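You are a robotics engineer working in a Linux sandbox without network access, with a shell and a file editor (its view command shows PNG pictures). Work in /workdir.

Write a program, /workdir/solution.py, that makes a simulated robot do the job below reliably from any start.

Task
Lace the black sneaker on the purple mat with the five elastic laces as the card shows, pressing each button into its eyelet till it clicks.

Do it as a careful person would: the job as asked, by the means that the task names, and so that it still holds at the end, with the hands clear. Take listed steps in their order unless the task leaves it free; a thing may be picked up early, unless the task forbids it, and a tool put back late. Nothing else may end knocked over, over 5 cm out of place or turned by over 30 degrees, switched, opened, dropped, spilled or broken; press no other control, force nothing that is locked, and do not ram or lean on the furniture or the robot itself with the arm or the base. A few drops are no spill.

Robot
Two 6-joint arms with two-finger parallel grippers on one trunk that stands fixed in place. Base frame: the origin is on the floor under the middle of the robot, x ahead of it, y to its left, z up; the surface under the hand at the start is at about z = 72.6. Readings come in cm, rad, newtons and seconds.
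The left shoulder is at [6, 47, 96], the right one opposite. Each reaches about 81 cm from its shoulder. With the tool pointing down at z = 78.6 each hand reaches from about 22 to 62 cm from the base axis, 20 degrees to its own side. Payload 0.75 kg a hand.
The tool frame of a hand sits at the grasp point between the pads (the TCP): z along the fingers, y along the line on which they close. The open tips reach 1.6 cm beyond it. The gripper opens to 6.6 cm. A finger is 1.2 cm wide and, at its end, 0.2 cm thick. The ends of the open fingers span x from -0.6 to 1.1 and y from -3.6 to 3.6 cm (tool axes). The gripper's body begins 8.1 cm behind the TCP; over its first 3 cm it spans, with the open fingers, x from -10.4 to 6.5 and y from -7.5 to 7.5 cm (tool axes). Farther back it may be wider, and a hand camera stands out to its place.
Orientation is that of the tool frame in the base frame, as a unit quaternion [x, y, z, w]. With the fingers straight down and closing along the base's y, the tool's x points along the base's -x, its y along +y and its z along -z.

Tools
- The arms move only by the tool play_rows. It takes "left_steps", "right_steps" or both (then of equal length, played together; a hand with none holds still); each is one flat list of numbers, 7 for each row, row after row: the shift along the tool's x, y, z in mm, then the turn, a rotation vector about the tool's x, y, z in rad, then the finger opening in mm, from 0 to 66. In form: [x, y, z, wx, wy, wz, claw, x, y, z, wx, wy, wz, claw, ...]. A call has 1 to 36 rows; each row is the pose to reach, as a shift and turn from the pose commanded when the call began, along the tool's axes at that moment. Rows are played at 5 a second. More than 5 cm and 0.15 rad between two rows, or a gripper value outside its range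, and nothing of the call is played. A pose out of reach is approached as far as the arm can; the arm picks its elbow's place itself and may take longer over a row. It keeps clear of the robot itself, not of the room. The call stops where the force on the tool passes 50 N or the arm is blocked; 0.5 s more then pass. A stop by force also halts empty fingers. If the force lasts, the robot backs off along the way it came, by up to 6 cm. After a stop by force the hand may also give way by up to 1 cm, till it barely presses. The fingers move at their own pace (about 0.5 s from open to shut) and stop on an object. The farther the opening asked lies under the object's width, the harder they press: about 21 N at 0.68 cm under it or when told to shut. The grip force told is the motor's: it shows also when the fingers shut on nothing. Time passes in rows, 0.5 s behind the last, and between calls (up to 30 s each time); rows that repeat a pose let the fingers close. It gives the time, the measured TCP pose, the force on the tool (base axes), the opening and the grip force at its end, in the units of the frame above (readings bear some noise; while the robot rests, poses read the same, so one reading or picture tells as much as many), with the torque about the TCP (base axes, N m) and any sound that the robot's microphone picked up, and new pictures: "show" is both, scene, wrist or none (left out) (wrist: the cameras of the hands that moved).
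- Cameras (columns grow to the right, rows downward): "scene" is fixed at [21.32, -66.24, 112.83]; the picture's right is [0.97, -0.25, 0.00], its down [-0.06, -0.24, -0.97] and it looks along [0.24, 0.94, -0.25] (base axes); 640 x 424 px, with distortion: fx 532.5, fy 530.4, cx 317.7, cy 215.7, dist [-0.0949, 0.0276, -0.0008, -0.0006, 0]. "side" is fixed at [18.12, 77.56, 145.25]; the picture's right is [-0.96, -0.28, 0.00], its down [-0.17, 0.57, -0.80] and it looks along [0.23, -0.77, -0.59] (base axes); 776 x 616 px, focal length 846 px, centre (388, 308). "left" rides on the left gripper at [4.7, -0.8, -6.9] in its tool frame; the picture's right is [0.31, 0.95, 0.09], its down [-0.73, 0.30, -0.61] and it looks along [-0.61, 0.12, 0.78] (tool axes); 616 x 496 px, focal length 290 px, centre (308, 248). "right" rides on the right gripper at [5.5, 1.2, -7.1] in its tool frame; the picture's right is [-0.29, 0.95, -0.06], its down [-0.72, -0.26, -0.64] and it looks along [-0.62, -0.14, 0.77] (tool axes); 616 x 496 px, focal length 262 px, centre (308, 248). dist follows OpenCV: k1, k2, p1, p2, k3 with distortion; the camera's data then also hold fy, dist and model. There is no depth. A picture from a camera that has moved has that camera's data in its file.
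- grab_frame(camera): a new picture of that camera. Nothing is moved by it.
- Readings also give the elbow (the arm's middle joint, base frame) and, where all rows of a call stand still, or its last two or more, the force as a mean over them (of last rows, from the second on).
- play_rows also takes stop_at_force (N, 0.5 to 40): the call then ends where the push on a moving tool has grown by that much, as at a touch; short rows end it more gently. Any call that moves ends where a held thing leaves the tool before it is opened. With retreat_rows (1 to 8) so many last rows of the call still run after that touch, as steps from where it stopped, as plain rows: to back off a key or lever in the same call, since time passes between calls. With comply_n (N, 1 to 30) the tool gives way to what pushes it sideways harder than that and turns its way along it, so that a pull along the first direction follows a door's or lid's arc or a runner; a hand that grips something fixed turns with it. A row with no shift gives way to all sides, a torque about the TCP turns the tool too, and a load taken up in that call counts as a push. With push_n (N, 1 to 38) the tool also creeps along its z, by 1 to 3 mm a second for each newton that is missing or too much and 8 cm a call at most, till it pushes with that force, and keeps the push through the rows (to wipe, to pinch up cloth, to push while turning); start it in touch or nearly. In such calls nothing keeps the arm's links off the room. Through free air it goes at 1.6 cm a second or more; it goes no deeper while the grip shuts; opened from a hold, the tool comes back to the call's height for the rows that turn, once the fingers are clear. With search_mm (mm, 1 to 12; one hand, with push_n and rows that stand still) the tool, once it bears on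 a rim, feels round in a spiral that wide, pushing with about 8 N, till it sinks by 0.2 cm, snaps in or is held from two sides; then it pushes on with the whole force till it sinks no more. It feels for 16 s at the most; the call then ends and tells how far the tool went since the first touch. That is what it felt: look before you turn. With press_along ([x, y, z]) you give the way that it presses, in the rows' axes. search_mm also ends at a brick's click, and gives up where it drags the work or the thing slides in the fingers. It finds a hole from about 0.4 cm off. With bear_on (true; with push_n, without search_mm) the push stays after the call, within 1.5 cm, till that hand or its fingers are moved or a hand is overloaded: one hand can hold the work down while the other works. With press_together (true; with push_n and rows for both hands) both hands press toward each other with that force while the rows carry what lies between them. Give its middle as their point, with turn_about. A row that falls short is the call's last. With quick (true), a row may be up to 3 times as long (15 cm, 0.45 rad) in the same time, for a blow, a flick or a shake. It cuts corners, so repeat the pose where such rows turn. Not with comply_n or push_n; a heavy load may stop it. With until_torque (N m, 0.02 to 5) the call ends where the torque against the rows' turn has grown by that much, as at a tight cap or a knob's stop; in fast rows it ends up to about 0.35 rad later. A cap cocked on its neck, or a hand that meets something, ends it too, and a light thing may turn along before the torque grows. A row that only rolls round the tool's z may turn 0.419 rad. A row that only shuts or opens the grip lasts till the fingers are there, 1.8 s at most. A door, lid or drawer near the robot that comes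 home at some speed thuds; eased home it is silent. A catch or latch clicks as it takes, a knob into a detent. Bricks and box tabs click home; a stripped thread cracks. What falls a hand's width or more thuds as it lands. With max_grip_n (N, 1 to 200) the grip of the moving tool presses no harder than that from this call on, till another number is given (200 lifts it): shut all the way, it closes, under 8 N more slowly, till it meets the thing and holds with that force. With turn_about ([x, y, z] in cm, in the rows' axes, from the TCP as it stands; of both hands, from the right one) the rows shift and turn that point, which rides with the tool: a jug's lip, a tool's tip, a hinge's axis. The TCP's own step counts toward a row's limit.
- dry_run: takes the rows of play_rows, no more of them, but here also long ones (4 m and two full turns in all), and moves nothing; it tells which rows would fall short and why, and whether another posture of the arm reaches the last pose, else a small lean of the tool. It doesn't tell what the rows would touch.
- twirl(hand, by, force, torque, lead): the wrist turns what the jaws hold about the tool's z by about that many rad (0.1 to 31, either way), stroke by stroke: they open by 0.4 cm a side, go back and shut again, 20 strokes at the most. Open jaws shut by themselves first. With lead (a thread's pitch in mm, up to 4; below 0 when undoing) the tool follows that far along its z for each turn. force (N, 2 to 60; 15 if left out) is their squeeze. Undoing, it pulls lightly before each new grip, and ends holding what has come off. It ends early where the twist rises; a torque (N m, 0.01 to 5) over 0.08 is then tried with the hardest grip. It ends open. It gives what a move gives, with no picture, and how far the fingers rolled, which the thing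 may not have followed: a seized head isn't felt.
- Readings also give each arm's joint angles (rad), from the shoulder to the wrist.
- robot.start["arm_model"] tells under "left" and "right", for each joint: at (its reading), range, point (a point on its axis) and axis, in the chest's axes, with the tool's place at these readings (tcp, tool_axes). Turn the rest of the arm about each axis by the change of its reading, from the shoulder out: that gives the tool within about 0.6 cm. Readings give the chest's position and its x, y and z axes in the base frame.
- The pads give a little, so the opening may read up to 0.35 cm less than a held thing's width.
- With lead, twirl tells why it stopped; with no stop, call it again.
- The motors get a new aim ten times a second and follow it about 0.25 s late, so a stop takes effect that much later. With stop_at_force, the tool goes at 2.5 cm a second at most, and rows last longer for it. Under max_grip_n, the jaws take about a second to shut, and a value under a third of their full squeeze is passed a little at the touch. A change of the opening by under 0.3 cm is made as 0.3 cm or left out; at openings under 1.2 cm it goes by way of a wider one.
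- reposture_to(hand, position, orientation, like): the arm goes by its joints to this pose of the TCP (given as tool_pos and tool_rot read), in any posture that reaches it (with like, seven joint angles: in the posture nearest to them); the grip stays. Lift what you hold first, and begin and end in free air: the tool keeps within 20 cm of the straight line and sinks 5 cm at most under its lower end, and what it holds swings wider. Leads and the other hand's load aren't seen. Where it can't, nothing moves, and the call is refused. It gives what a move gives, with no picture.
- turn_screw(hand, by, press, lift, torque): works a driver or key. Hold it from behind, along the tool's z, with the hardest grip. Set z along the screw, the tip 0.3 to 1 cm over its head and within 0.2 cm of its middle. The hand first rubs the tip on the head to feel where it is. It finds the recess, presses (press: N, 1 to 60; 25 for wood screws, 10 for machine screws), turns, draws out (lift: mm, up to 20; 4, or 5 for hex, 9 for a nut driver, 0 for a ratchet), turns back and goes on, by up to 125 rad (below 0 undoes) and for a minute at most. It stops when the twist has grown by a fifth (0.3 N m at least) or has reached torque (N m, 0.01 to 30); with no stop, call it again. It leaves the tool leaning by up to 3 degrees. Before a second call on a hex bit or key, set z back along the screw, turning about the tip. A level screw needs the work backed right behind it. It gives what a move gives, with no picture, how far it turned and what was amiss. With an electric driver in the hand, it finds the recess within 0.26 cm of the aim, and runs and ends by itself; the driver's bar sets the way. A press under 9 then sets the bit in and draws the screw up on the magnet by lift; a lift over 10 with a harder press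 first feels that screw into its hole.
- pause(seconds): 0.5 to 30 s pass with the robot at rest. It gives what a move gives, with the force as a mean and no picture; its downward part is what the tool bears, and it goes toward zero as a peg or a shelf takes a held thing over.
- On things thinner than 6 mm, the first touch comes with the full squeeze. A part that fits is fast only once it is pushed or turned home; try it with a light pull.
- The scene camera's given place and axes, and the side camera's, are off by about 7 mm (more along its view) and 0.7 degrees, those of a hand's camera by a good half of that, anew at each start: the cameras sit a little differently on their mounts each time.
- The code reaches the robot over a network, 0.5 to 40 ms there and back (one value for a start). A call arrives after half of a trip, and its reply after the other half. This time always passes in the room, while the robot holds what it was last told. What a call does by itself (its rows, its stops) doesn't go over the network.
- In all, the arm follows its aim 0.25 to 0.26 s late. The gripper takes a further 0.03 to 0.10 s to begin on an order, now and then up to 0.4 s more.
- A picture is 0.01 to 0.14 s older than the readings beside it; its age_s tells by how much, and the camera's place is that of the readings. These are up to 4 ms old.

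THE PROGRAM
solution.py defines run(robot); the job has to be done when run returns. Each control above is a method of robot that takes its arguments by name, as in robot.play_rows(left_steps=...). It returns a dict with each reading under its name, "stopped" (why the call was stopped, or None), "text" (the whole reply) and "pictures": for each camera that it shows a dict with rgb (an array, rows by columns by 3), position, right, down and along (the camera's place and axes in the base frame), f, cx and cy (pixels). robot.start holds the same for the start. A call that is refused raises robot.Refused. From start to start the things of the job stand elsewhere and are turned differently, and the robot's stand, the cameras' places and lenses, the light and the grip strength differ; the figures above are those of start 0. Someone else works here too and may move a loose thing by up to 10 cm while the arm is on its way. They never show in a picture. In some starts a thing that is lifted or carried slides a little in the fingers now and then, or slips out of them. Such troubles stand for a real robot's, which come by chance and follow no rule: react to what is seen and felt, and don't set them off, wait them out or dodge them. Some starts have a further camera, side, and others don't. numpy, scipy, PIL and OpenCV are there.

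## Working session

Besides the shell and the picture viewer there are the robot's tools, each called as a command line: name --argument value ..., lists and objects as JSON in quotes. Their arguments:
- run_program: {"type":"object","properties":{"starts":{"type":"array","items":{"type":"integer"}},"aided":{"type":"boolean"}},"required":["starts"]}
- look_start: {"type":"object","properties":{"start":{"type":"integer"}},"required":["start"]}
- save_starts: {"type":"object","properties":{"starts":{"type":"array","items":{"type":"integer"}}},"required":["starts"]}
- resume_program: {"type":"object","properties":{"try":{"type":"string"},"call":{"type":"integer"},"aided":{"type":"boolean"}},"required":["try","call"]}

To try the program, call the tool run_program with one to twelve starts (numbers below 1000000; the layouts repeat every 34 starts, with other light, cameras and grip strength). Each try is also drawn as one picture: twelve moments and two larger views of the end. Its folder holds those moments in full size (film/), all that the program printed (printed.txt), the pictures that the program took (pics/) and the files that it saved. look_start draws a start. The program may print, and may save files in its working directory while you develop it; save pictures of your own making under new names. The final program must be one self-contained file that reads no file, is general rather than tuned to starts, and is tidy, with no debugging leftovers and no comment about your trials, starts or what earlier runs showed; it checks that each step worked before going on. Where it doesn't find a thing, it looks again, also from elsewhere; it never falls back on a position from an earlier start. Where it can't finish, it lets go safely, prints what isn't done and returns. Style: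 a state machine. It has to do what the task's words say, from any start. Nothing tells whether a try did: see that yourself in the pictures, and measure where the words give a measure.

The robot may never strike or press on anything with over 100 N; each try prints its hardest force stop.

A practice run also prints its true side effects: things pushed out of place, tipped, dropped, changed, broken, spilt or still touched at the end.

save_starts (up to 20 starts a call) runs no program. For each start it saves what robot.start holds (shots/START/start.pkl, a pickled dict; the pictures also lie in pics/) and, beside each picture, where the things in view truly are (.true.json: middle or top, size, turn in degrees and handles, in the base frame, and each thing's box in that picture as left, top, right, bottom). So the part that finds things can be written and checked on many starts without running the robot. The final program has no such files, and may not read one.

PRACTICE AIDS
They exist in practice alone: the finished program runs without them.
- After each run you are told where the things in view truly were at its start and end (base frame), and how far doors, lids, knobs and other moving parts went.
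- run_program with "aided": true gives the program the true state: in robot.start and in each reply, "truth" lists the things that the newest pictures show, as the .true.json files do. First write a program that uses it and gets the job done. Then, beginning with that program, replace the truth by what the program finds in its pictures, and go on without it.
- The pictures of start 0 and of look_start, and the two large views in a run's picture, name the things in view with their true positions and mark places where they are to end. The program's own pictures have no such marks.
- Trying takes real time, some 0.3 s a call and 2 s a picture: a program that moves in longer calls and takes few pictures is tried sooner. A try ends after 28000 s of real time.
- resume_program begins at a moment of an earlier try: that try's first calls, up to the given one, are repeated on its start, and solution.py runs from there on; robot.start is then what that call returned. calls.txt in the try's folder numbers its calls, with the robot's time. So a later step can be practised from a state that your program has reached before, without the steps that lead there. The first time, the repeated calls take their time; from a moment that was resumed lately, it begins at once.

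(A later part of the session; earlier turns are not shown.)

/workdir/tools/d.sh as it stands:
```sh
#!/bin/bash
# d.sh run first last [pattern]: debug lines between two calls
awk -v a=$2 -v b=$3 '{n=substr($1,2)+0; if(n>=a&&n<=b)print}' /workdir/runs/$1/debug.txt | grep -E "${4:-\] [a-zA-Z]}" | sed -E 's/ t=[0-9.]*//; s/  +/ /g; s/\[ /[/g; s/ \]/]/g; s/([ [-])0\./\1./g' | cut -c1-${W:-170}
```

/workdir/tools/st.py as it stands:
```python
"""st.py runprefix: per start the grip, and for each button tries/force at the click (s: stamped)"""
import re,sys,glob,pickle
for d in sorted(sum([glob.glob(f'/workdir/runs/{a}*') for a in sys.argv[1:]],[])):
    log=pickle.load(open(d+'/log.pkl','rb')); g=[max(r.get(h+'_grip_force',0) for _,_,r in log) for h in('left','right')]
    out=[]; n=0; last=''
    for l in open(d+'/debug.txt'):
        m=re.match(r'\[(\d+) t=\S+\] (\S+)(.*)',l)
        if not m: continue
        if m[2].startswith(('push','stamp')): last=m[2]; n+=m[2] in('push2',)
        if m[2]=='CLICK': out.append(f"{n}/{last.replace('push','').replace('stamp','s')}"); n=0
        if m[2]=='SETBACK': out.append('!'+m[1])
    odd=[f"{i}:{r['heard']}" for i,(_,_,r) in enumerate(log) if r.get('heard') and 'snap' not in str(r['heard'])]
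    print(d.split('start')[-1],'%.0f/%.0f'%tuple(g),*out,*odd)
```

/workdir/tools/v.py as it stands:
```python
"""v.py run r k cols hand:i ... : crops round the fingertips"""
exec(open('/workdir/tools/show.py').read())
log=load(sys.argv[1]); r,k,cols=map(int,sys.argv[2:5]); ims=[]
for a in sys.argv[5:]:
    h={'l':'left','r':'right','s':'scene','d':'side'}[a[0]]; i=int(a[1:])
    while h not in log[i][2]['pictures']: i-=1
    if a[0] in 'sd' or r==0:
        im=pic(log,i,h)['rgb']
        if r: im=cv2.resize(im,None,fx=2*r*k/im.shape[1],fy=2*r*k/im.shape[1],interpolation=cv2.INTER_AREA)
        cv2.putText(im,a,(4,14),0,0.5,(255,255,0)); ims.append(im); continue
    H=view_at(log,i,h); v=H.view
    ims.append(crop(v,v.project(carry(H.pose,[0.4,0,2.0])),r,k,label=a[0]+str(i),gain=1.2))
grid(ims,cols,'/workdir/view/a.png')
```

run_program --starts '[208,214,215,216,217,218,219,220,221,222,223,224]'

```text
start 208: the program ran to its end; ended at 555 s after 260 calls; force stops 0; side effects: none; picture: runs/037_start208/film.png
truly, at the start (base frame, cm): white elastic lace middle [43.5, 18.2, 75.4]; white lace button middle [43.3, 20.3, 75.2], turned -84.0 degrees; white lace button middle [43.7, 16.1, 75.2], turned -84.0 degrees; orange elastic lace middle [36.5, 17.5, 75.4]; orange lace button middle [36.3, 20.0, 75.2], turned -84.0 degrees; orange lace button middle [36.8, 15.0, 75.2], turned -84.0 degrees; orange elastic lace middle [47.0, 18.5, 75.4]; orange lace button middle [46.7, 21.1, 75.2], turned -84.0 degrees; orange lace button middle [47.2, 16.0, 75.2], turned -84.0 degrees; blue elastic lace middle [50.5, 18.9, 75.4]; blue lace button middle [50.2, 21.6, 75.2], turned -84.0 degrees; blue lace button middle [50.7, 16.2, 75.2],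 turned -84.0 degrees; blue elastic lace middle [40.0, 17.9, 75.4]; blue lace button middle [39.7, 20.6, 75.2], turned -84.0 degrees; blue lace button middle [40.3, 15.1, 75.2], turned -84.0 degrees; lasted sneaker middle [42.4, 1.8, 78.7], turned -171.0 degrees
truly, at the end (base frame, cm): white elastic lace middle [37.1, 0.6, 80.9]; white lace button middle [36.8, 2.6, 80.8], turned -85.0 degrees; white lace button middle [37.5, -1.4, 80.9], turned -5.0 degrees; orange elastic lace middle [40.0, 1.1, 81.8]; orange lace button middle [40.5, 3.6, 81.9], turned -82.0 degrees; orange lace button middle [39.4, -1.3, 81.4], turned 105.0 degrees; orange elastic lace middle [39.9, 0.9, 81.9]; orange lace button middle [38.6, 3.1, 81.4], turned -71.0 degrees; orange lace button middle [41.2, -1.2, 81.9], turned 39.0 degrees; blue elastic lace middle [43.6, 1.5, 83.0]; blue lace button middle [42.3, 3.9, 82.5], turned -69.0 degrees; blue lace button middle [45.0, -0.8, 82.9], turned 76.0 degrees; blue elastic lace middle [43.7, 1.7, 82.8]; blue lace button middle [44.3, 4.3, 82.9], turned -45.0 degrees; blue lace button middle [43.1, -1.0, 82.4], turned 129.0 degrees; yellow duster middle [38.1, -24.0, 73.4], its own corners [[52.5, -35.3, 73.5], [49.6, -9.7, 73.5], [23.8, -12.7, 73.5], [26.9, -38.1, 73.5]], 99% lying open
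All ten buttons have clicked and are seen in their eyelets.

start 214: the program ran to its end; ended at 632 s after 281 calls; force stops 0; side effects: none; picture: runs/037_start214/film.png
truly, at the start (base frame, cm): white elastic lace middle [38.6, 10.4, 74.8]; white lace button middle [38.7, 12.5, 74.5], turned -93.0 degrees; white lace button middle [38.5, 8.3, 74.5], turned -93.0 degrees; orange elastic lace middle [31.6, 10.7, 74.7]; orange lace button middle [31.7, 13.3, 74.5], turned -93.0 degrees; orange lace button middle [31.5, 8.2, 74.5], turned -93.0 degrees; orange elastic lace middle [42.1, 10.2, 74.7]; orange lace button middle [42.2, 12.8, 74.5], turned -93.0 degrees; orange lace button middle [42.0, 7.7, 74.5], turned -93.0 degrees; blue elastic lace middle [45.6, 10.1, 74.7]; blue lace button middle [45.7, 12.8, 74.5], turned -93.0 degrees; blue lace button middle [45.5, 7.4, 74.5], turned -93.0 degrees; blue elastic lace middle [35.1, 10.6, 74.7]; blue lace button middle [35.3, 13.3, 74.5], turned -93.0 degrees; blue lace button middle [35.0, 7.9, 74.5], turned -93.0 degrees; lasted sneaker middle [41.1, -6.0, 78.0], turned 179.0 degrees
truly, at the end (base frame, cm): white elastic lace middle [35.8, -6.2, 80.2]; white lace button middle [35.8, -4.2, 80.1], turned -88.0 degrees; white lace button middle [35.8, -8.3, 80.1], turned 59.0 degrees; orange elastic lace middle [38.6, -6.2, 81.2]; orange lace button middle [39.6, -3.8, 81.3], turned -87.0 degrees; orange lace button middle [37.7, -8.5, 80.7], turned 10.0 degrees; orange elastic lace middle [38.5, -6.3, 81.3]; orange lace button middle [37.7, -4.0, 80.7], turned -87.0 degrees; orange lace button middle [39.5, -8.7, 81.3], turned 11.0 degrees; blue elastic lace middle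 [42.3, -6.4, 82.3]; blue lace button middle [41.5, -3.8, 81.8], turned -69.0 degrees; blue lace button middle [43.4, -8.8, 82.1], turned 50.0 degrees; blue elastic lace middle [42.4, -6.2, 82.1]; blue lace button middle [43.4, -3.7, 82.3], turned -56.0 degrees; blue lace button middle [41.4, -8.7, 81.7], turned 103.0 degrees; yellow duster middle [35.0, -30.3, 72.8], its own corners [[47.3, -43.7, 72.8], [48.6, -18.0, 72.8], [22.7, -16.8, 72.8], [21.6, -42.4, 72.8]], 99% lying open
carry: the eyelets are not in sight
carry: the shoe is not where it was
All ten buttons have clicked and are seen in their eyelets.

start 215: the program ran to its end; ended at 653 s after 333 calls; force stops 0; side effects: none; picture: runs/037_start215/film.png
truly, at the start (base frame, cm): white elastic lace middle [52.6, 13.4, 74.9]; white lace button middle [52.8, 15.5, 74.7], turned -94.0 degrees; white lace button middle [52.4, 11.3, 74.7], turned -94.0 degrees; orange elastic lace middle [45.6, 13.9, 74.9]; orange lace button middle [45.8, 16.5, 74.7], turned -94.0 degrees; orange lace button middle [45.4, 11.4, 74.7], turned -94.0 degrees; orange elastic lace middle [56.1, 13.1, 74.9]; orange lace button middle [56.3, 15.7, 74.7], turned -94.0 degrees; orange lace button middle [55.9, 10.6, 74.7], turned -94.0 degrees; blue elastic lace middle [59.6, 12.9, 74.9]; blue lace button middle [59.8, 15.6, 74.7], turned -94.0 degrees; blue lace button middle [59.4, 10.1, 74.7], turned -94.0 degrees; blue elastic lace middle [49.1, 13.7, 74.9]; blue lace button middle [49.3, 16.4, 74.7], turned -94.0 degrees; blue lace button middle [48.9, 11.0, 74.7], turned -94.0 degrees; lasted sneaker middle [39.9, -4.9, 78.2], turned 178.0 degrees
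truly, at the end (base frame, cm): white elastic lace middle [34.8, -5.4, 80.4]; white lace button middle [34.9, -3.3, 80.3], turned -81.0 degrees; white lace button middle [34.8, -7.4, 80.3], turned 30.0 degrees; orange elastic lace middle [37.7, -5.3, 81.2]; orange lace button middle [38.7, -3.1, 81.4], turned -95.0 degrees; orange lace button middle [36.8, -7.7, 80.8], turned 12.0 degrees; orange elastic lace middle [37.6, -5.5, 81.4]; orange lace button middle [36.8, -3.2, 80.8], turned -81.0 degrees; orange lace button middle [38.5, -7.9, 81.4], turned 1.0 degrees; blue elastic lace middle [41.4, -5.7, 82.4]; blue lace button middle [40.6, -3.1, 82.0], turned -44.0 degrees; blue lace button middle [42.3, -8.2, 82.3], turned 43.0 degrees; blue elastic lace middle [41.5, -5.5, 82.3]; blue lace button middle [42.6, -3.0, 82.4], turned -56.0 degrees; blue lace button middle [40.4, -8.0, 81.9], turned 76.0 degrees; yellow duster middle [36.0, -27.9, 72.9], its own corners [[48.8, -40.9, 72.9], [49.1, -15.2, 72.9], [23.2, -14.9, 72.9], [23.1, -40.6, 72.9]], 99% lying open
All ten buttons have clicked and are seen in their eyelets.

start 216: the program ran to its end; ended at 735 s after 328 calls; force stops 0; side effects: none; picture: runs/037_start216/film.png
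truly, at the start (base frame, cm): white elastic lace middle [33.7, 18.8, 74.9]; white lace button middle [33.0, 20.8, 74.7], turned -72.0 degrees; white lace button middle [34.3, 16.8, 74.7], turned -72.0 degrees; orange elastic lace middle [27.0, 16.6, 74.9]; orange lace button middle [26.2, 19.0, 74.7], turned -72.0 degrees; orange lace button middle [27.8, 14.2, 74.7], turned -72.0 degrees; orange elastic lace middle [37.0, 19.9, 74.9]; orange lace button middle [36.2, 22.3, 74.7], turned -72.0 degrees; orange lace button middle [37.8, 17.5, 74.7], turned -72.0 degrees; blue elastic lace middle [40.3, 21.0, 74.9]; blue lace button middle [39.5, 23.6, 74.7], turned -72.0 degrees; blue lace button middle [41.2, 18.4, 74.7], turned -72.0 degrees; blue elastic lace middle [30.3, 17.7, 74.9]; blue lace button middle [29.5, 20.3, 74.7], turned -72.0 degrees; blue lace button middle [31.2, 15.1, 74.7], turned -72.0 degrees; lasted sneaker middle [39.8, 3.4, 78.2], turned -165.0 degrees
truly, at the end (base frame, cm): white elastic lace middle [35.4, 1.2, 80.4]; white lace button middle [34.9, 3.1, 80.3], turned 3.0 degrees; white lace button middle [36.1, -0.8, 80.3], turned -53.0 degrees; orange elastic lace middle [38.2, 2.0, 81.2]; orange lace button middle [38.4, 4.5, 81.4], turned 51.0 degrees; orange lace button middle [38.0, -0.4, 80.8], turned 2.0 degrees; orange elastic lace middle [38.1, 1.8, 81.4]; orange lace button middle [36.6, 3.8, 80.8], turned -65.0 degrees; orange lace button middle [39.7, -0.1, 81.4], turned 2.0 degrees; blue elastic lace middle [41.8, 2.9, 82.4]; blue lace button middle [40.1, 5.1, 82.0], turned -142.0 degrees; blue lace button middle [43.4, 0.8, 82.3], turned -153.0 degrees; blue elastic lace middle [41.8, 3.1, 82.3]; blue lace button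 middle [42.0, 5.8, 82.4], turned 64.0 degrees; blue lace button middle [41.5, 0.3, 81.9], turned 101.0 degrees; lace block middle [33.3, 19.5, 73.6], turned -72.0 degrees
All ten buttons have clicked and are seen in their eyelets.

start 217: the program ran to its end; ended at 585 s after 296 calls; force stops 0; side effects: none; picture: runs/037_start217/film.png
truly, at the start (base frame, cm): white elastic lace middle [44.3, 7.8, 74.5]; white lace button middle [44.5, 9.9, 74.2], turned -94.0 degrees; white lace button middle [44.2, 5.7, 74.2], turned -94.0 degrees; orange elastic lace middle [37.3, 8.3, 74.4]; orange lace button middle [37.5, 10.8, 74.2], turned -94.0 degrees; orange lace button middle [37.2, 5.7, 74.2], turned -94.0 degrees; orange elastic lace middle [47.8, 7.6, 74.4]; orange lace button middle [48.0, 10.1, 74.2], turned -94.0 degrees; orange lace button middle [47.6, 5.0, 74.2], turned -94.0 degrees; blue elastic lace middle [51.3, 7.3, 74.4]; blue lace button middle [51.5, 10.0, 74.2], turned -94.0 degrees; blue lace button middle [51.1, 4.6, 74.2], turned -94.0 degrees; blue elastic lace middle [40.8, 8.0, 74.4]; blue lace button middle [41.0, 10.8, 74.2], turned -94.0 degrees; blue lace button middle [40.6, 5.3, 74.2], turned -94.0 degrees; lasted sneaker middle [45.7, -11.3, 77.7], turned 174.0 degrees
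truly, at the end (base frame, cm): white elastic lace middle [40.2, -10.9, 80.0]; white lace button middle [40.5, -8.8, 79.9], turned -110.0 degrees; white lace button middle [40.0, -12.9, 79.8], turned 41.0 degrees; orange elastic lace middle [43.1, -11.1, 80.8]; orange lace button middle [44.3, -8.9, 81.0], turned -103.0 degrees; orange lace button middle [42.0, -13.3, 80.4], turned 9.0 degrees; orange elastic lace middle [42.9, -11.3, 81.0]; orange lace button middle [42.3, -8.8, 80.4], turned -96.0 degrees; orange lace button middle [43.7, -13.7, 81.0], turned 6.0 degrees; blue elastic lace middle [46.8, -11.7, 82.0]; blue lace button middle [46.1, -9.0, 81.5], turned -67.0 degrees; blue lace button middle [47.5, -14.3, 81.9], turned 40.0 degrees; blue elastic lace middle [46.9, -11.5, 81.8]; blue lace button middle [48.1, -9.1, 81.9], turned -81.0 degrees; blue lace button middle [45.6, -14.0, 81.4], turned 84.0 degrees; yellow duster middle [33.3, -33.6, 72.5], its own corners [[45.0, -47.7, 72.5], [47.5, -22.1, 72.5], [21.7, -19.6, 72.5], [19.4, -45.1, 72.5]], 99% lying open
All ten buttons have clicked and are seen in their eyelets.

start 218: the program ran to its end; ended at 534 s after 241 calls; force stops 0; side effects: none; picture: runs/037_start218/film.png
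truly, at the start (base frame, cm): white elastic lace middle [38.7, 15.8, 75.8]; white lace button middle [38.1, 17.9, 75.6], turned -75.0 degrees; white lace button middle [39.2, 13.8, 75.6], turned -75.0 degrees; orange elastic lace middle [31.9, 14.0, 75.8]; orange lace button middle [31.2, 16.5, 75.6], turned -75.0 degrees; orange lace button middle [32.5, 11.6, 75.6], turned -75.0 degrees; orange elastic lace middle [42.0, 16.7, 75.8]; orange lace button middle [41.4, 19.2, 75.6], turned -75.0 degrees; orange lace button middle [42.7, 14.3, 75.6], turned -75.0 degrees; blue elastic lace middle [45.4, 17.6, 75.8]; blue lace button middle [44.7, 20.2, 75.6], turned -75.0 degrees; blue lace button middle [46.1, 15.0, 75.6], turned -75.0 degrees; blue elastic lace middle [35.3, 14.9, 75.8]; blue lace button middle [34.6, 17.6, 75.6], turned -75.0 degrees; blue lace button middle [36.0, 12.3, 75.6], turned -75.0 degrees; lasted sneaker middle [46.6, 0.1, 79.1], turned -170.0 degrees
truly, at the end (base frame, cm): white elastic lace middle [41.3, -1.3, 81.2]; white lace button middle [41.0, 0.8, 81.2], turned -73.0 degrees; white lace button middle [41.7, -3.2, 81.2], turned -1.0 degrees; orange elastic lace middle [44.0, -0.7, 82.1]; orange lace button middle [44.6, 1.8, 82.3], turned -65.0 degrees; orange lace button middle [43.6, -3.1, 81.8], turned 8.0 degrees; orange elastic lace middle [44.0, -0.9, 82.3]; orange lace button middle [42.7, 1.3, 81.7], turned -65.0 degrees; orange lace button middle [45.4, -3.0, 82.3], turned -7.0 degrees; blue elastic lace middle [47.7, -0.3, 83.3]; blue lace button middle [46.4, 2.1, 82.9], turned -55.0 degrees; blue lace button middle [49.2, -2.5, 83.2], turned 28.0 degrees; blue elastic lace middle [47.8, -0.1, 83.2]; blue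 lace button middle [48.4, 2.6, 83.3], turned -41.0 degrees; blue lace button middle [47.2, -2.7, 82.8], turned 52.0 degrees; lace block middle [38.6, 16.4, 74.5], turned -77.0 degrees
All ten buttons have clicked and are seen in their eyelets.

start 219: the program ran to its end; ended at 514 s after 270 calls; force stops 1, the hardest at 50 N; side effects: none; picture: runs/037_start219/film.png
truly, at the start (base frame, cm): white elastic lace middle [42.4, 8.6, 74.7]; white lace button middle [42.9, 10.6, 74.5], turned -105.0 degrees; white lace button middle [41.9, 6.5, 74.5], turned -105.0 degrees; orange elastic lace middle [35.6, 10.3, 74.7]; orange lace button middle [36.3, 12.8, 74.5], turned -105.0 degrees; orange lace button middle [35.0, 7.9, 74.5], turned -105.0 degrees; orange elastic lace middle [45.8, 7.7, 74.7]; orange lace button middle [46.4, 10.1, 74.5], turned -105.0 degrees; orange lace button middle [45.1, 5.2, 74.5], turned -105.0 degrees; blue elastic lace middle [49.2, 6.8, 74.7]; blue lace button middle [49.9, 9.4, 74.5], turned -105.0 degrees; blue lace button middle [48.5, 4.2, 74.5], turned -105.0 degrees; blue elastic lace middle [39.0, 9.5, 74.7]; blue lace button middle [39.7, 12.1, 74.5], turned -105.0 degrees; blue lace button middle [38.3, 6.8, 74.5], turned -105.0 degrees; lasted sneaker middle [43.2, -8.2, 77.9], turned 170.0 degrees
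truly, at the end (base frame, cm): white elastic lace middle [42.3, 8.5, 74.7]; white lace button middle [42.9, 10.5, 74.5], turned -105.0 degrees; white lace button middle [41.8, 6.5, 74.5], turned -105.0 degrees; orange elastic lace middle [42.5, -7.2, 81.4]; orange lace button middle [42.9, -4.7, 81.2], turned -111.0 degrees; orange lace button middle [42.3, -9.7, 81.4], turned -103.0 degrees; orange elastic lace middle [45.7, 7.6, 74.7]; orange lace button middle [46.4, 10.1, 74.5], turned -105.0 degrees; orange lace button middle [45.1, 5.2, 74.5], turned -104.0 degrees; blue elastic lace middle [45.2, -7.7, 82.2]; blue lace button middle [44.8, -5.0, 81.7], turned -74.0 degrees; blue lace button middle [45.7, -10.3, 82.1], turned 48.0 degrees; blue elastic lace middle [45.3, -7.5, 82.0]; blue lace button middle [46.8, -5.2, 82.1], turned -88.0 degrees; blue lace button middle [43.8, -9.8, 81.6], turned 114.0 degrees; yellow duster middle [35.3, -30.8, 72.7], its own corners [[45.5, -45.9, 72.7], [50.5, -20.7, 72.7], [25.1, -15.6, 72.7], [20.2, -40.8, 72.7]], 99% lying open
press: stopped in row 4 (right hand): the force on the tool passed its limit at 50 N (the readings are from after the stop); the commanded pose is now the measured one
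press: the button has shifted in the fingers
press: the button has shifted in the fingers
turn_in: the shoe is not where it was
turn_in: the shoe is not where it was
turn_in: the shoe is not where it was
Not done: the orange lace from left eyelet 3 to right eyelet 2, counted from the toe.
Not done: the orange lace from left eyelet 2 to right eyelet 3, counted from the toe.
Not done: the white lace from left eyelet 1 to right eyelet 1, counted from the toe.

start 220: the program ran to its end; ended at 614 s after 292 calls; force stops 0; side effects: none; picture: runs/037_start220/film.png
truly, at the start (base frame, cm): white elastic lace middle [38.3, 6.4, 74.9]; white lace button middle [38.2, 8.5, 74.7], turned -88.0 degrees; white lace button middle [38.3, 4.3, 74.7], turned -88.0 degrees; orange elastic lace middle [31.3, 6.2, 74.9]; orange lace button middle [31.2, 8.7, 74.7], turned -88.0 degrees; orange lace button middle [31.4, 3.6, 74.7], turned -88.0 degrees; orange elastic lace middle [41.8, 6.6, 74.9]; orange lace button middle [41.7, 9.1, 74.7], turned -88.0 degrees; orange lace button middle [41.9, 4.0, 74.7], turned -88.0 degrees; blue elastic lace middle [45.3, 6.7, 74.8]; blue lace button middle [45.2, 9.4, 74.7], turned -88.0 degrees; blue lace button middle [45.4, 4.0, 74.7], turned -88.0 degrees; blue elastic lace middle [34.8, 6.3, 74.8]; blue lace button middle [34.7, 9.0, 74.7], turned -88.0 degrees; blue lace button middle [34.9, 3.6, 74.7], turned -88.0 degrees; lasted sneaker middle [44.0, -9.2, 78.1], turned -178.0 degrees
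truly, at the end (base frame, cm): white elastic lace middle [38.7, -9.8, 80.5]; white lace button middle [38.7, -7.7, 80.3], turned -96.0 degrees; white lace button middle [38.8, -11.9, 80.3], turned -43.0 degrees; orange elastic lace middle [41.6, -9.6, 81.3]; orange lace button middle [42.4, -7.2, 81.5], turned -69.0 degrees; orange lace button middle [40.8, -12.0, 80.9], turned -25.0 degrees; orange elastic lace middle [41.5, -9.8, 81.4]; orange lace button middle [40.5, -7.5, 80.8], turned -79.0 degrees; orange lace button middle [42.6, -12.0, 81.4], turned -11.0 degrees; blue elastic lace middle [45.3, -9.6, 82.4]; blue lace button middle [44.3, -7.1, 81.9], turned -58.0 degrees; blue lace button middle [46.4, -12.0, 82.2], turned 33.0 degrees; blue elastic lace middle [45.4, -9.5, 82.2]; blue lace button middle [46.3, -6.9, 82.4], turned -54.0 degrees; blue lace button middle [44.5, -12.1, 81.9], turned 2.0 degrees; yellow duster middle [40.6, -32.6, 72.9], its own corners [[54.1, -44.9, 72.9], [53.1, -19.2, 72.9], [27.2, -20.3, 72.9], [28.4, -45.9, 72.9]], 99% lying open
carry: the eyelets are not in sight
All ten buttons have clicked and are seen in their eyelets.

start 221: the program ran to its end; ended at 770 s after 384 calls; force stops 0; side effects: none; picture: runs/037_start221/film.png
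truly, at the start (base frame, cm): white elastic lace middle [34.8, 17.9, 75.9]; white lace button middle [34.6, 20.0, 75.7], turned -83.0 degrees; white lace button middle [35.1, 15.8, 75.7], turned -83.0 degrees; orange elastic lace middle [27.9, 17.0, 75.9]; orange lace button middle [27.6, 19.6, 75.7], turned -83.0 degrees; orange lace button middle [28.2, 14.5, 75.7], turned -83.0 degrees; orange elastic lace middle [38.3, 18.4, 75.9]; orange lace button middle [38.0, 20.9, 75.7], turned -83.0 degrees; orange lace button middle [38.6, 15.8, 75.7], turned -83.0 degrees; blue elastic lace middle [41.8, 18.8, 75.9]; blue lace button middle [41.4, 21.5, 75.7], turned -83.0 degrees; blue lace button middle [42.1, 16.1, 75.7], turned -83.0 degrees; blue elastic lace middle [31.4, 17.5, 75.9]; blue lace button middle [31.0, 20.2, 75.7], turned -83.0 degrees; blue lace button middle [31.7, 14.8, 75.7], turned -83.0 degrees; lasted sneaker middle [42.8, 2.3, 79.1], turned -172.0 degrees
truly, at the end (base frame, cm): white elastic lace middle [40.6, -0.1, 81.4]; white lace button middle [40.3, 1.9, 81.3], turned -90.0 degrees; white lace button middle [41.0, -2.1, 81.3], turned -14.0 degrees; orange elastic lace middle [43.5, 0.4, 82.2]; orange lace button middle [44.0, 2.8, 82.4], turned 28.0 degrees; orange lace button middle [43.0, -2.0, 81.9], turned -82.0 degrees; orange elastic lace middle [43.4, 0.2, 82.4]; orange lace button middle [42.1, 2.4, 81.8], turned -90.0 degrees; orange lace button middle [44.7, -1.9, 82.4], turned -53.0 degrees; blue elastic lace middle [47.1, 0.8, 83.4]; blue lace button middle [45.8, 3.2, 82.9], turned -36.0 degrees; blue lace button middle [48.5, -1.4, 83.3], turned 116.0 degrees; blue elastic lace middle [47.2, 1.0, 83.3]; blue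 lace button middle [47.8, 3.7, 83.4], turned -51.0 degrees; blue lace button middle [46.6, -1.7, 82.9], turned 16.0 degrees; lace block middle [35.1, 18.4, 74.6], turned -83.0 degrees
All ten buttons have clicked and are seen in their eyelets.

start 222: the program ran to its end; ended at 617 s after 289 calls; force stops 0; side effects: none; picture: runs/037_start222/film.png
truly, at the start (base frame, cm): white elastic lace middle [52.4, 10.0, 75.4]; white lace button middle [52.6, 12.1, 75.2], turned -96.0 degrees; white lace button middle [52.1, 8.0, 75.2], turned -96.0 degrees; orange elastic lace middle [45.4, 10.8, 75.4]; orange lace button middle [45.7, 13.4, 75.2], turned -96.0 degrees; orange lace button middle [45.1, 8.3, 75.2], turned -96.0 degrees; orange elastic lace middle [55.8, 9.7, 75.4]; orange lace button middle [56.1, 12.2, 75.2], turned -96.0 degrees; orange lace button middle [55.5, 7.1, 75.2], turned -96.0 degrees; blue elastic lace middle [59.3, 9.3, 75.4]; blue lace button middle [59.6, 12.0, 75.2], turned -96.0 degrees; blue lace button middle [59.0, 6.6, 75.2], turned -96.0 degrees; blue elastic lace middle [48.9, 10.4, 75.4]; blue lace button middle [49.2, 13.1, 75.2], turned -96.0 degrees; blue lace button middle [48.6, 7.7, 75.2], turned -96.0 degrees; lasted sneaker middle [39.5, -6.3, 78.7], turned 179.0 degrees
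truly, at the end (base frame, cm): white elastic lace middle [33.9, -6.5, 80.9]; white lace button middle [34.0, -4.4, 80.8], turned -82.0 degrees; white lace button middle [34.0, -8.5, 80.8], turned 11.0 degrees; orange elastic lace middle [36.8, -6.4, 81.8]; orange lace button middle [37.8, -4.1, 82.0], turned -83.0 degrees; orange lace button middle [35.9, -8.7, 81.4], turned 26.0 degrees; orange elastic lace middle [36.7, -6.6, 81.9]; orange lace button middle [35.9, -4.2, 81.3], turned -78.0 degrees; orange lace button middle [37.7, -8.9, 82.0], turned -13.0 degrees; blue elastic lace middle [40.5, -6.6, 82.9]; blue lace button middle [39.6, -4.0, 82.5], turned -70.0 degrees; blue lace button middle [41.5, -9.1, 82.8], turned 32.0 degrees; blue elastic lace middle [40.6, -6.5, 82.8]; blue lace button middle [41.6, -3.9, 82.9], turned -47.0 degrees; blue lace button middle [39.6, -9.0, 82.4], turned 54.0 degrees; yellow duster middle [35.1, -29.0, 73.4], its own corners [[47.8, -42.1, 73.5], [48.4, -16.4, 73.5], [22.5, -15.8, 73.5], [22.0, -41.5, 73.5]], 99% lying open
press: the button has shifted in the fingers
All ten buttons have clicked and are seen in their eyelets.

start 223: the program ran to its end; ended at 745 s after 402 calls; force stops 0; side effects: none; picture: runs/037_start223/film.png
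truly, at the start (base frame, cm): white elastic lace middle [42.6, 6.8, 74.1]; white lace button middle [41.7, 8.7, 73.9], turned -66.0 degrees; white lace button middle [43.5, 4.9, 73.9], turned -66.0 degrees; orange elastic lace middle [36.2, 3.9, 74.1]; orange lace button middle [35.2, 6.2, 73.9], turned -66.0 degrees; orange lace button middle [37.3, 1.6, 73.9], turned -66.0 degrees; orange elastic lace middle [45.8, 8.2, 74.1]; orange lace button middle [44.7, 10.5, 73.9], turned -66.0 degrees; orange lace button middle [46.8, 5.9, 73.9], turned -66.0 degrees; blue elastic lace middle [49.0, 9.7, 74.1]; blue lace button middle [47.9, 12.1, 73.9], turned -66.0 degrees; blue lace button middle [50.1, 7.2, 73.9], turned -66.0 degrees; blue elastic lace middle [39.4, 5.3, 74.1]; blue lace button middle [38.3, 7.8, 73.9], turned -66.0 degrees; blue lace button middle [40.5, 2.9, 73.9], turned -66.0 degrees; lasted sneaker middle [46.6, -10.0, 77.3], turned -168.0 degrees
truly, at the end (base frame, cm): white elastic lace middle [41.5, -10.8, 79.6]; white lace button middle [41.3, -8.8, 79.5], turned -94.0 degrees; white lace button middle [41.8, -12.8, 79.5], turned 7.0 degrees; orange elastic lace middle [44.4, -10.3, 80.5]; orange lace button middle [45.0, -7.9, 80.6], turned -70.0 degrees; orange lace button middle [43.8, -12.8, 80.1], turned -9.0 degrees; orange elastic lace middle [44.3, -10.5, 80.6]; orange lace button middle [43.1, -8.3, 80.1], turned -79.0 degrees; orange lace button middle [45.6, -12.7, 80.6], turned -13.0 degrees; blue elastic lace middle [48.0, -10.1, 81.6]; blue lace button middle [46.8, -7.6, 81.2], turned -47.0 degrees; blue lace button middle [49.4, -12.4, 81.5], turned 21.0 degrees; blue elastic lace middle [48.1, -9.9, 81.5]; blue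 lace button middle [48.8, -7.2, 81.6], turned -21.0 degrees; blue lace button middle [47.4, -12.5, 81.1], turned 63.0 degrees; lasted sneaker middle [47.1, -10.0, 77.3], turned -173.0 degrees
stamp: the button does not click
All ten buttons have clicked and are seen in their eyelets.

start 224: the program ran to its end; ended at 608 s after 285 calls; force stops 0; side effects: none; picture: runs/037_start224/film.png
truly, at the start (base frame, cm): white elastic lace middle [39.2, 15.6, 75.6]; white lace button middle [39.0, 17.7, 75.4], turned -85.0 degrees; white lace button middle [39.3, 13.5, 75.4], turned -85.0 degrees; orange elastic lace middle [32.2, 15.0, 75.6]; orange lace button middle [32.0, 17.6, 75.4], turned -85.0 degrees; orange lace button middle [32.4, 12.5, 75.4], turned -85.0 degrees; orange elastic lace middle [42.6, 15.9, 75.6]; orange lace button middle [42.4, 18.4, 75.4], turned -85.0 degrees; orange lace button middle [42.9, 13.4, 75.4], turned -85.0 degrees; blue elastic lace middle [46.1, 16.2, 75.6]; blue lace button middle [45.9, 18.9, 75.4], turned -85.0 degrees; blue lace button middle [46.4, 13.5, 75.4], turned -85.0 degrees; blue elastic lace middle [35.7, 15.3, 75.6]; blue lace button middle [35.4, 18.0, 75.4], turned -85.0 degrees; blue lace button middle [35.9, 12.6, 75.4], turned -85.0 degrees; lasted sneaker middle [43.1, -1.6, 78.9], turned -174.0 degrees
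truly, at the end (base frame, cm): white elastic lace middle [37.9, -2.5, 81.1]; white lace button middle [37.7, -0.5, 81.0], turned -99.0 degrees; white lace button middle [38.2, -4.5, 81.0], turned -25.0 degrees; orange elastic lace middle [40.7, -2.1, 82.0]; orange lace button middle [41.4, 0.3, 82.1], turned -95.0 degrees; orange lace button middle [40.1, -4.5, 81.6], turned -60.0 degrees; orange elastic lace middle [40.7, -2.3, 82.1]; orange lace button middle [39.5, 0.0, 81.5], turned 92.0 degrees; orange lace button middle [41.9, -4.5, 82.1], turned -89.0 degrees; blue elastic lace middle [44.5, -1.9, 83.2]; blue lace button middle [43.3, 0.6, 82.7], turned -59.0 degrees; blue lace button middle [45.7, -4.3, 83.0], turned -32.0 degrees; blue elastic lace middle [44.5, -1.7, 83.0]; blue lace button middle [45.2, 0.9, 83.1], turned -67.0 degrees; blue lace button middle [43.7, -4.4, 82.6], turned -24.0 degrees; yellow duster middle [39.4, -27.6, 73.6], its own corners [[53.5, -39.3, 73.7], [51.2, -13.6, 73.6], [25.3, -16.1, 73.6], [27.9, -41.6, 73.6]], 99% lying open
All ten buttons have clicked and are seen in their eyelets.
```

```bash
cd /workdir && cp -r src old/v037 && python3 tools/st.py 037 && grep -n "STATE\|SETBACK\|CLICK" runs/037_start219/debug.txt | tail -32 | cut -c1-80 | head -12; W=150 tools/d.sh 037_start219 183 262 '\] [a-zA-Z]|held'
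```

```text
208 34/34 1/14 1/10 1/30 1/14 1/10 1/10 1/14 1/14 1/10 1/14
214 34/34 1/18 1/14 1/18 1/18 1/18 1/14 1/18 1/18 !235 !246 1/14 1/18
215 34/34 1/18 5/34 2/26 1/30 1/26 1/26 1/26 1/22 1/26 1/18
216 24/24 1/14 1/10 1/14 3/s8 1/10 1/10 1/14 1/10 1/10 1/10
217 34/34 1/22 1/26 1/22 2/14 2/14 1/22 2/22 1/22 1/22 1/14
218 34/34 1/10 1/14 1/10 1/26 1/14 1/10 1/10 1/10 1/10 2/10
219 26/26 1/14 !62 5/s20 1/10 1/14 1/6 !227 !248 !253 !258 !264
220 22/22 2/18 1/18 1/18 1/26 2/14 1/14 1/14 1/18 !256 1/18 1/18
221 29/29 1/26 4/26 2/26 2/22 1/26 2/42 1/22 1/22 1/26 1/26
222 34/34 1/10 1/18 1/14 !108 3/22 1/10 1/14 1/14 1/14 2/14 1/14
223 32/32 1/26 3/s24 2/26 2/s20 1/26 1/22 2/14 1/26 !368 2/s20 1/30
224 34/34 1/22 1/26 1/18 1/22 1/22 1/14 1/18 1/22 1/26 1/18
303:[151 t=291.8] CLICK 3 0
304:[151 t=291.8] STATE let_go
306:[151 t=291.8] STATE steady
308:[152 t=292.9] STATE turn_in
313:[154 t=301.6] STATE press
330:[162 t=313.3] CLICK 9 0
331:[162 t=313.3] STATE let_go
332:[171 t=335.9] STATE choose
333:[171 t=335.9] STATE pick
344:[178 t=350.1] STATE offer
345:[180 t=356.2] STATE catch
354:[187 t=377.7] STATE carry
[183] hang [.04 . .11] [.56 .07 1.88] [.91 .89]
[184] hang [-.01 -.01 .] [.5 -. 1.38] [.76 .82]
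[185] grasped right .92 [.5 . 1.39] [. 20.8 .]
[185] held right .92 [.47 .04 1.35] 20.798 [.9 .04 2.49] .588
[185] swing 8.211 8.211 7.963
[186] swing 4.725 4.725 4.383
[187] STATE carry
[187] swing -1.591 -1.591 -1.591
[188] held left .97 [.56 -.03 1.14] 21.847 [1.02 -.03 2.27] .48
[188] identify left 4 [.26 .23 .12 -.01 -.03 -.] [0, 2, 3, 4, 6, 7, 8] [] 2.817 3.607
[188] held right .94 [.48 .04 1.37] 20.798 [.92 .04 2.51] .739
[188] identify right 4 [2.74 1.44 1.52 .14 . .04] [0, 1, 8] [] .954 .557
[188] identify right 13 [2.74 1.44 1.52 .14 . .04] [0, 1, 8] [] 1.252 .754
[188] swing -1.325 -1.391 -1.439
[189] held left .97 [.58 . 1.16] 24.712 [1.09 . 2.26] .473
[189] identify left 4 [-.01 .13 -.05 -. .01 .] [1, 2, 3, 4, 7, 8, 9] [] 2.909 3.275
[189] held right .92 [.48 . 1.37] 20.798 [.92 . 2.51] .755
[189] identify right 4 [3.21 1.23 1.97 .08 -. -.02] [0, 7, 8, 9] [] 1.735 1.861
[189] swing -.222 -.07 .084
[190] held left .97 [.56 . 1.14] 24.712 [1.07 . 2.25] .514
[190] identify left 4 [.01 -.25 .1 -.01 -. -.01] [0, 2, 3, 4, 7, 8, 9] [] 2.84 3.606
[190] held right .92 [.48 . 1.37] 20.798 [.92 . 2.51] .733
[190] identify right 4 [-.1 -.48 -.49 .03 -.06 .01] [0, 1, 2, 5, 6, 9] [] 3.056 2.102
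[190] swing 1.238 1.238 1.238
[191] held left .97 [.58 . 1.16] 27.576 [1.15 . 2.24] .55
[191] follow left [-.05 -.12 .04 .01 -. .02] [1, 3, 7, 8] [9] 1.37 3.147
[191] held right .92 [.48 .04 1.37] 20.798 [.92 .04 2.51] .724
[191] follow right [-.37 -.09 -.05 -.01 -. .] [0, 1, 3, 5, 6, 9] [2] 2.877 3.391
[191] swing .704 .704 .704
[192] held left .97 [.55 . 1.12] 27.576 [1.11 . 2.2] .559
[192] follow left [.06 -.05 -.02 -.01 .01 -.01] [1, 4, 7, 9] [2, 8] 1.566 2.89
[192] held right .92 [.48 . 1.37] 20.798 [.92 . 2.51] .75
[192] follow right [-.13 -.05 -.04 .01 -.01 .] [0, 1, 3, 6, 9] [2] 1.67 3.285
[192] carry [-2. -2. 4.] [-1.03 .73 1.31 .54 .57 -1.36] [.65 .56 1.6 .68 .79 .21] .691
[192] STATE press
[193] held left .97 [.56 -.03 1.14] 27.576 [1.13 -.03 2.22] .541
[194] held left .97 [.56 -.03 1.14] 27.576 [1.13 -.03 2.22] .497
[195] touch [-.06 -.15] [.13 -.18 -.2]
[196] touch [-.08 .11] [.12 .08 -.22]
[197] touch [-.03 .11] [.16 .09 -.21]
[198] touch [.07 .03] [.22 .01 -.17]
[199] push2 [.11 -.05 -.01] [-6.3 11. 4.5] .211 .583
[200] push6 [.14 -.03 .46] [-7.2 11. 7.1] .187 .556
[200] CLICK 2 0
[200] STATE let_go
[204] STATE turn_in
[205] held right .92 [.47 . 1.35] 20.798 [.9 . 2.49] .78
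[205] follow right [-.47 1.01 .93 -.01 .05 .04] [0, 1, 3, 4, 5, 6] [] 2.047 3.658
[206] held right .92 [.5 . 1.39] 20.798 [.93 . 2.53] .757
[206] follow right [-.77 .56 .01 -.02 .04 .01] [1, 2, 3, 4, 5, 6, 7] [] 2.157 4.365
[206] STATE press
[207] held right .92 [.48 . 1.37] 20.798 [.92 . 2.51] .732
[208] held right .92 [.48 .04 1.37] 20.798 [.92 .04 2.51] .65
[209] touch [.05 .11] [.1 .12 -.06]
[210] touch [-.26 -.06] [-.16 -.02 -.13]
[211] touch [.06 -.19] [.14 -.16 -.09]
[212] touch [.08 -.2] [.16 -.17 -.11]
[213] touch [-.06 .07] [.05 .11 -.14]
[214] push2 [-.14 -.13 .05] [-4.2 -7.6 4.] .387 .648
[215] push6 [-.02 -.14 .05] [-6.6 -9.6 9.9] .363 .582
[216] push10 [-.03 -.1 .08] [-8.2 -9.8 15.3] .34 .58
[217] push14 [.03 -.1 .41] [-8.8 -11.3 15.] .2 .543
[218] lift 1 .435 [4.5 6.6 -.2]
[218] held right .95 [.35 . 1.22] 20.798 [.78 . 2.36] .635
[219] held right .95 [.3 .04 1.17] 43.716 [1.14 .04 2.05] .619
[220] held right .95 [.34 .04 1.2] 43.716 [1.18 .04 2.08] .525
[221] touch [-.48 -.01] [-.34 .05 -.16]
[222] touch [.01 -.12] [.04 -.11 -.04]
[223] touch [.04 -.11] [.06 -.11 -.02]
[224] touch [.11 .1] [.13 .11 -.03]
[225] touch [. .16] [.07 .19 -.08]
[226] touch [-.19 -.05] [-.05 .01 -.18]
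[227] touch [.05 -.2] [.14 -.16 -.11]
[227] SETBACK the button has shifted in the fingers
[227] STATE recover
[231] STATE turn_in
[232] held right .95 [.34 .04 1.2] 43.716 [1.18 .04 2.08] .523
[232] follow right [-.11 -.11 -.19 -.02 .02 -.01] [1, 3, 4, 6, 7] [] 1.698 4.137
[233] held right .95 [.32 . 1.18] 43.716 [1.16 . 2.06] .497
[233] follow right [-.12 -.01 -.03 -. . -.] [1, 2, 4, 6, 7] [5, 8] 1.401 3.738
[233] STATE press
[234] held right .95 [.34 . 1.2] 43.716 [1.18 . 2.08] .567
[235] held right .95 [.32 . 1.18] 43.716 [1.16 . 2.06] .552
[236] touch [.06 -.07] [.38 -.02 -.17]
[237] touch [-.04 -.03] [.37 .03 -.22]
[238] push2 [.03 -.12 -.07] [-1.9 -4.9 4.] .078 .547
[239] push6 [-.03 -.24 .16] [-6.4 -9.4 9.5] .078 .493
[240] push10 [.21 -.25 .46] [-6.4 -6.3 11.2] .028 .396
[241] push14 [.19 -.23 .66] [-5.2 -6.5 14.8] .028 .353
[242] push18 [.16 -.24 .81] [-7.4 -7.6 20.4] -.095 .334
[243] lift 1 .307 [3.9 7.7 -.3]
[244] lift 2.5 .776 [2.2 3.7 -1.9]
[244] held right .97 [.18 . 1.08] 43.716 [1.02 . 1.96] .35
[245] held right .97 [.18 -.03 1.08] 43.716 [1.02 -.03 1.96] .355
[246] held right .97 [.18 . 1.08] 66.635 [1.3 . 1.56] .424
[247] touch [.49 .19] [.43 .18 .02]
[248] touch [-.09 -.01] [.17 .03 -.1]
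[248] SETBACK the button has shifted in the fingers
[248] STATE recover
[252] STATE turn_in
[253] held right .97 [.18 . 1.08] 66.635 [1.3 . 1.56] .398
[253] follow right [.36 .02 -.15 -.03 -.01 -.02] [6] [1, 2, 3, 5, 8, 9] -.923 1.607
[253] SETBACK the shoe is not where it was
[253] STATE recover
[257] STATE turn_in
[258] held right .97 [.18 -.03 1.08] 66.635 [1.3 -.03 1.56] .392
[258] follow right [.47 . -.32 .02 .03 -.01] [1] [2, 3] -.142 1.217
[258] SETBACK the shoe is not where it was
[258] STATE recover
[262] STATE turn_in
```

```bash
cd /workdir && python3 tools/v.py 037_start219 80 2 4 r206 r208 r213 r216 r217 r218 r220 r227 r233 r237 r239 r240 r242 r244 r248 r253
```

```text
(no output)
```

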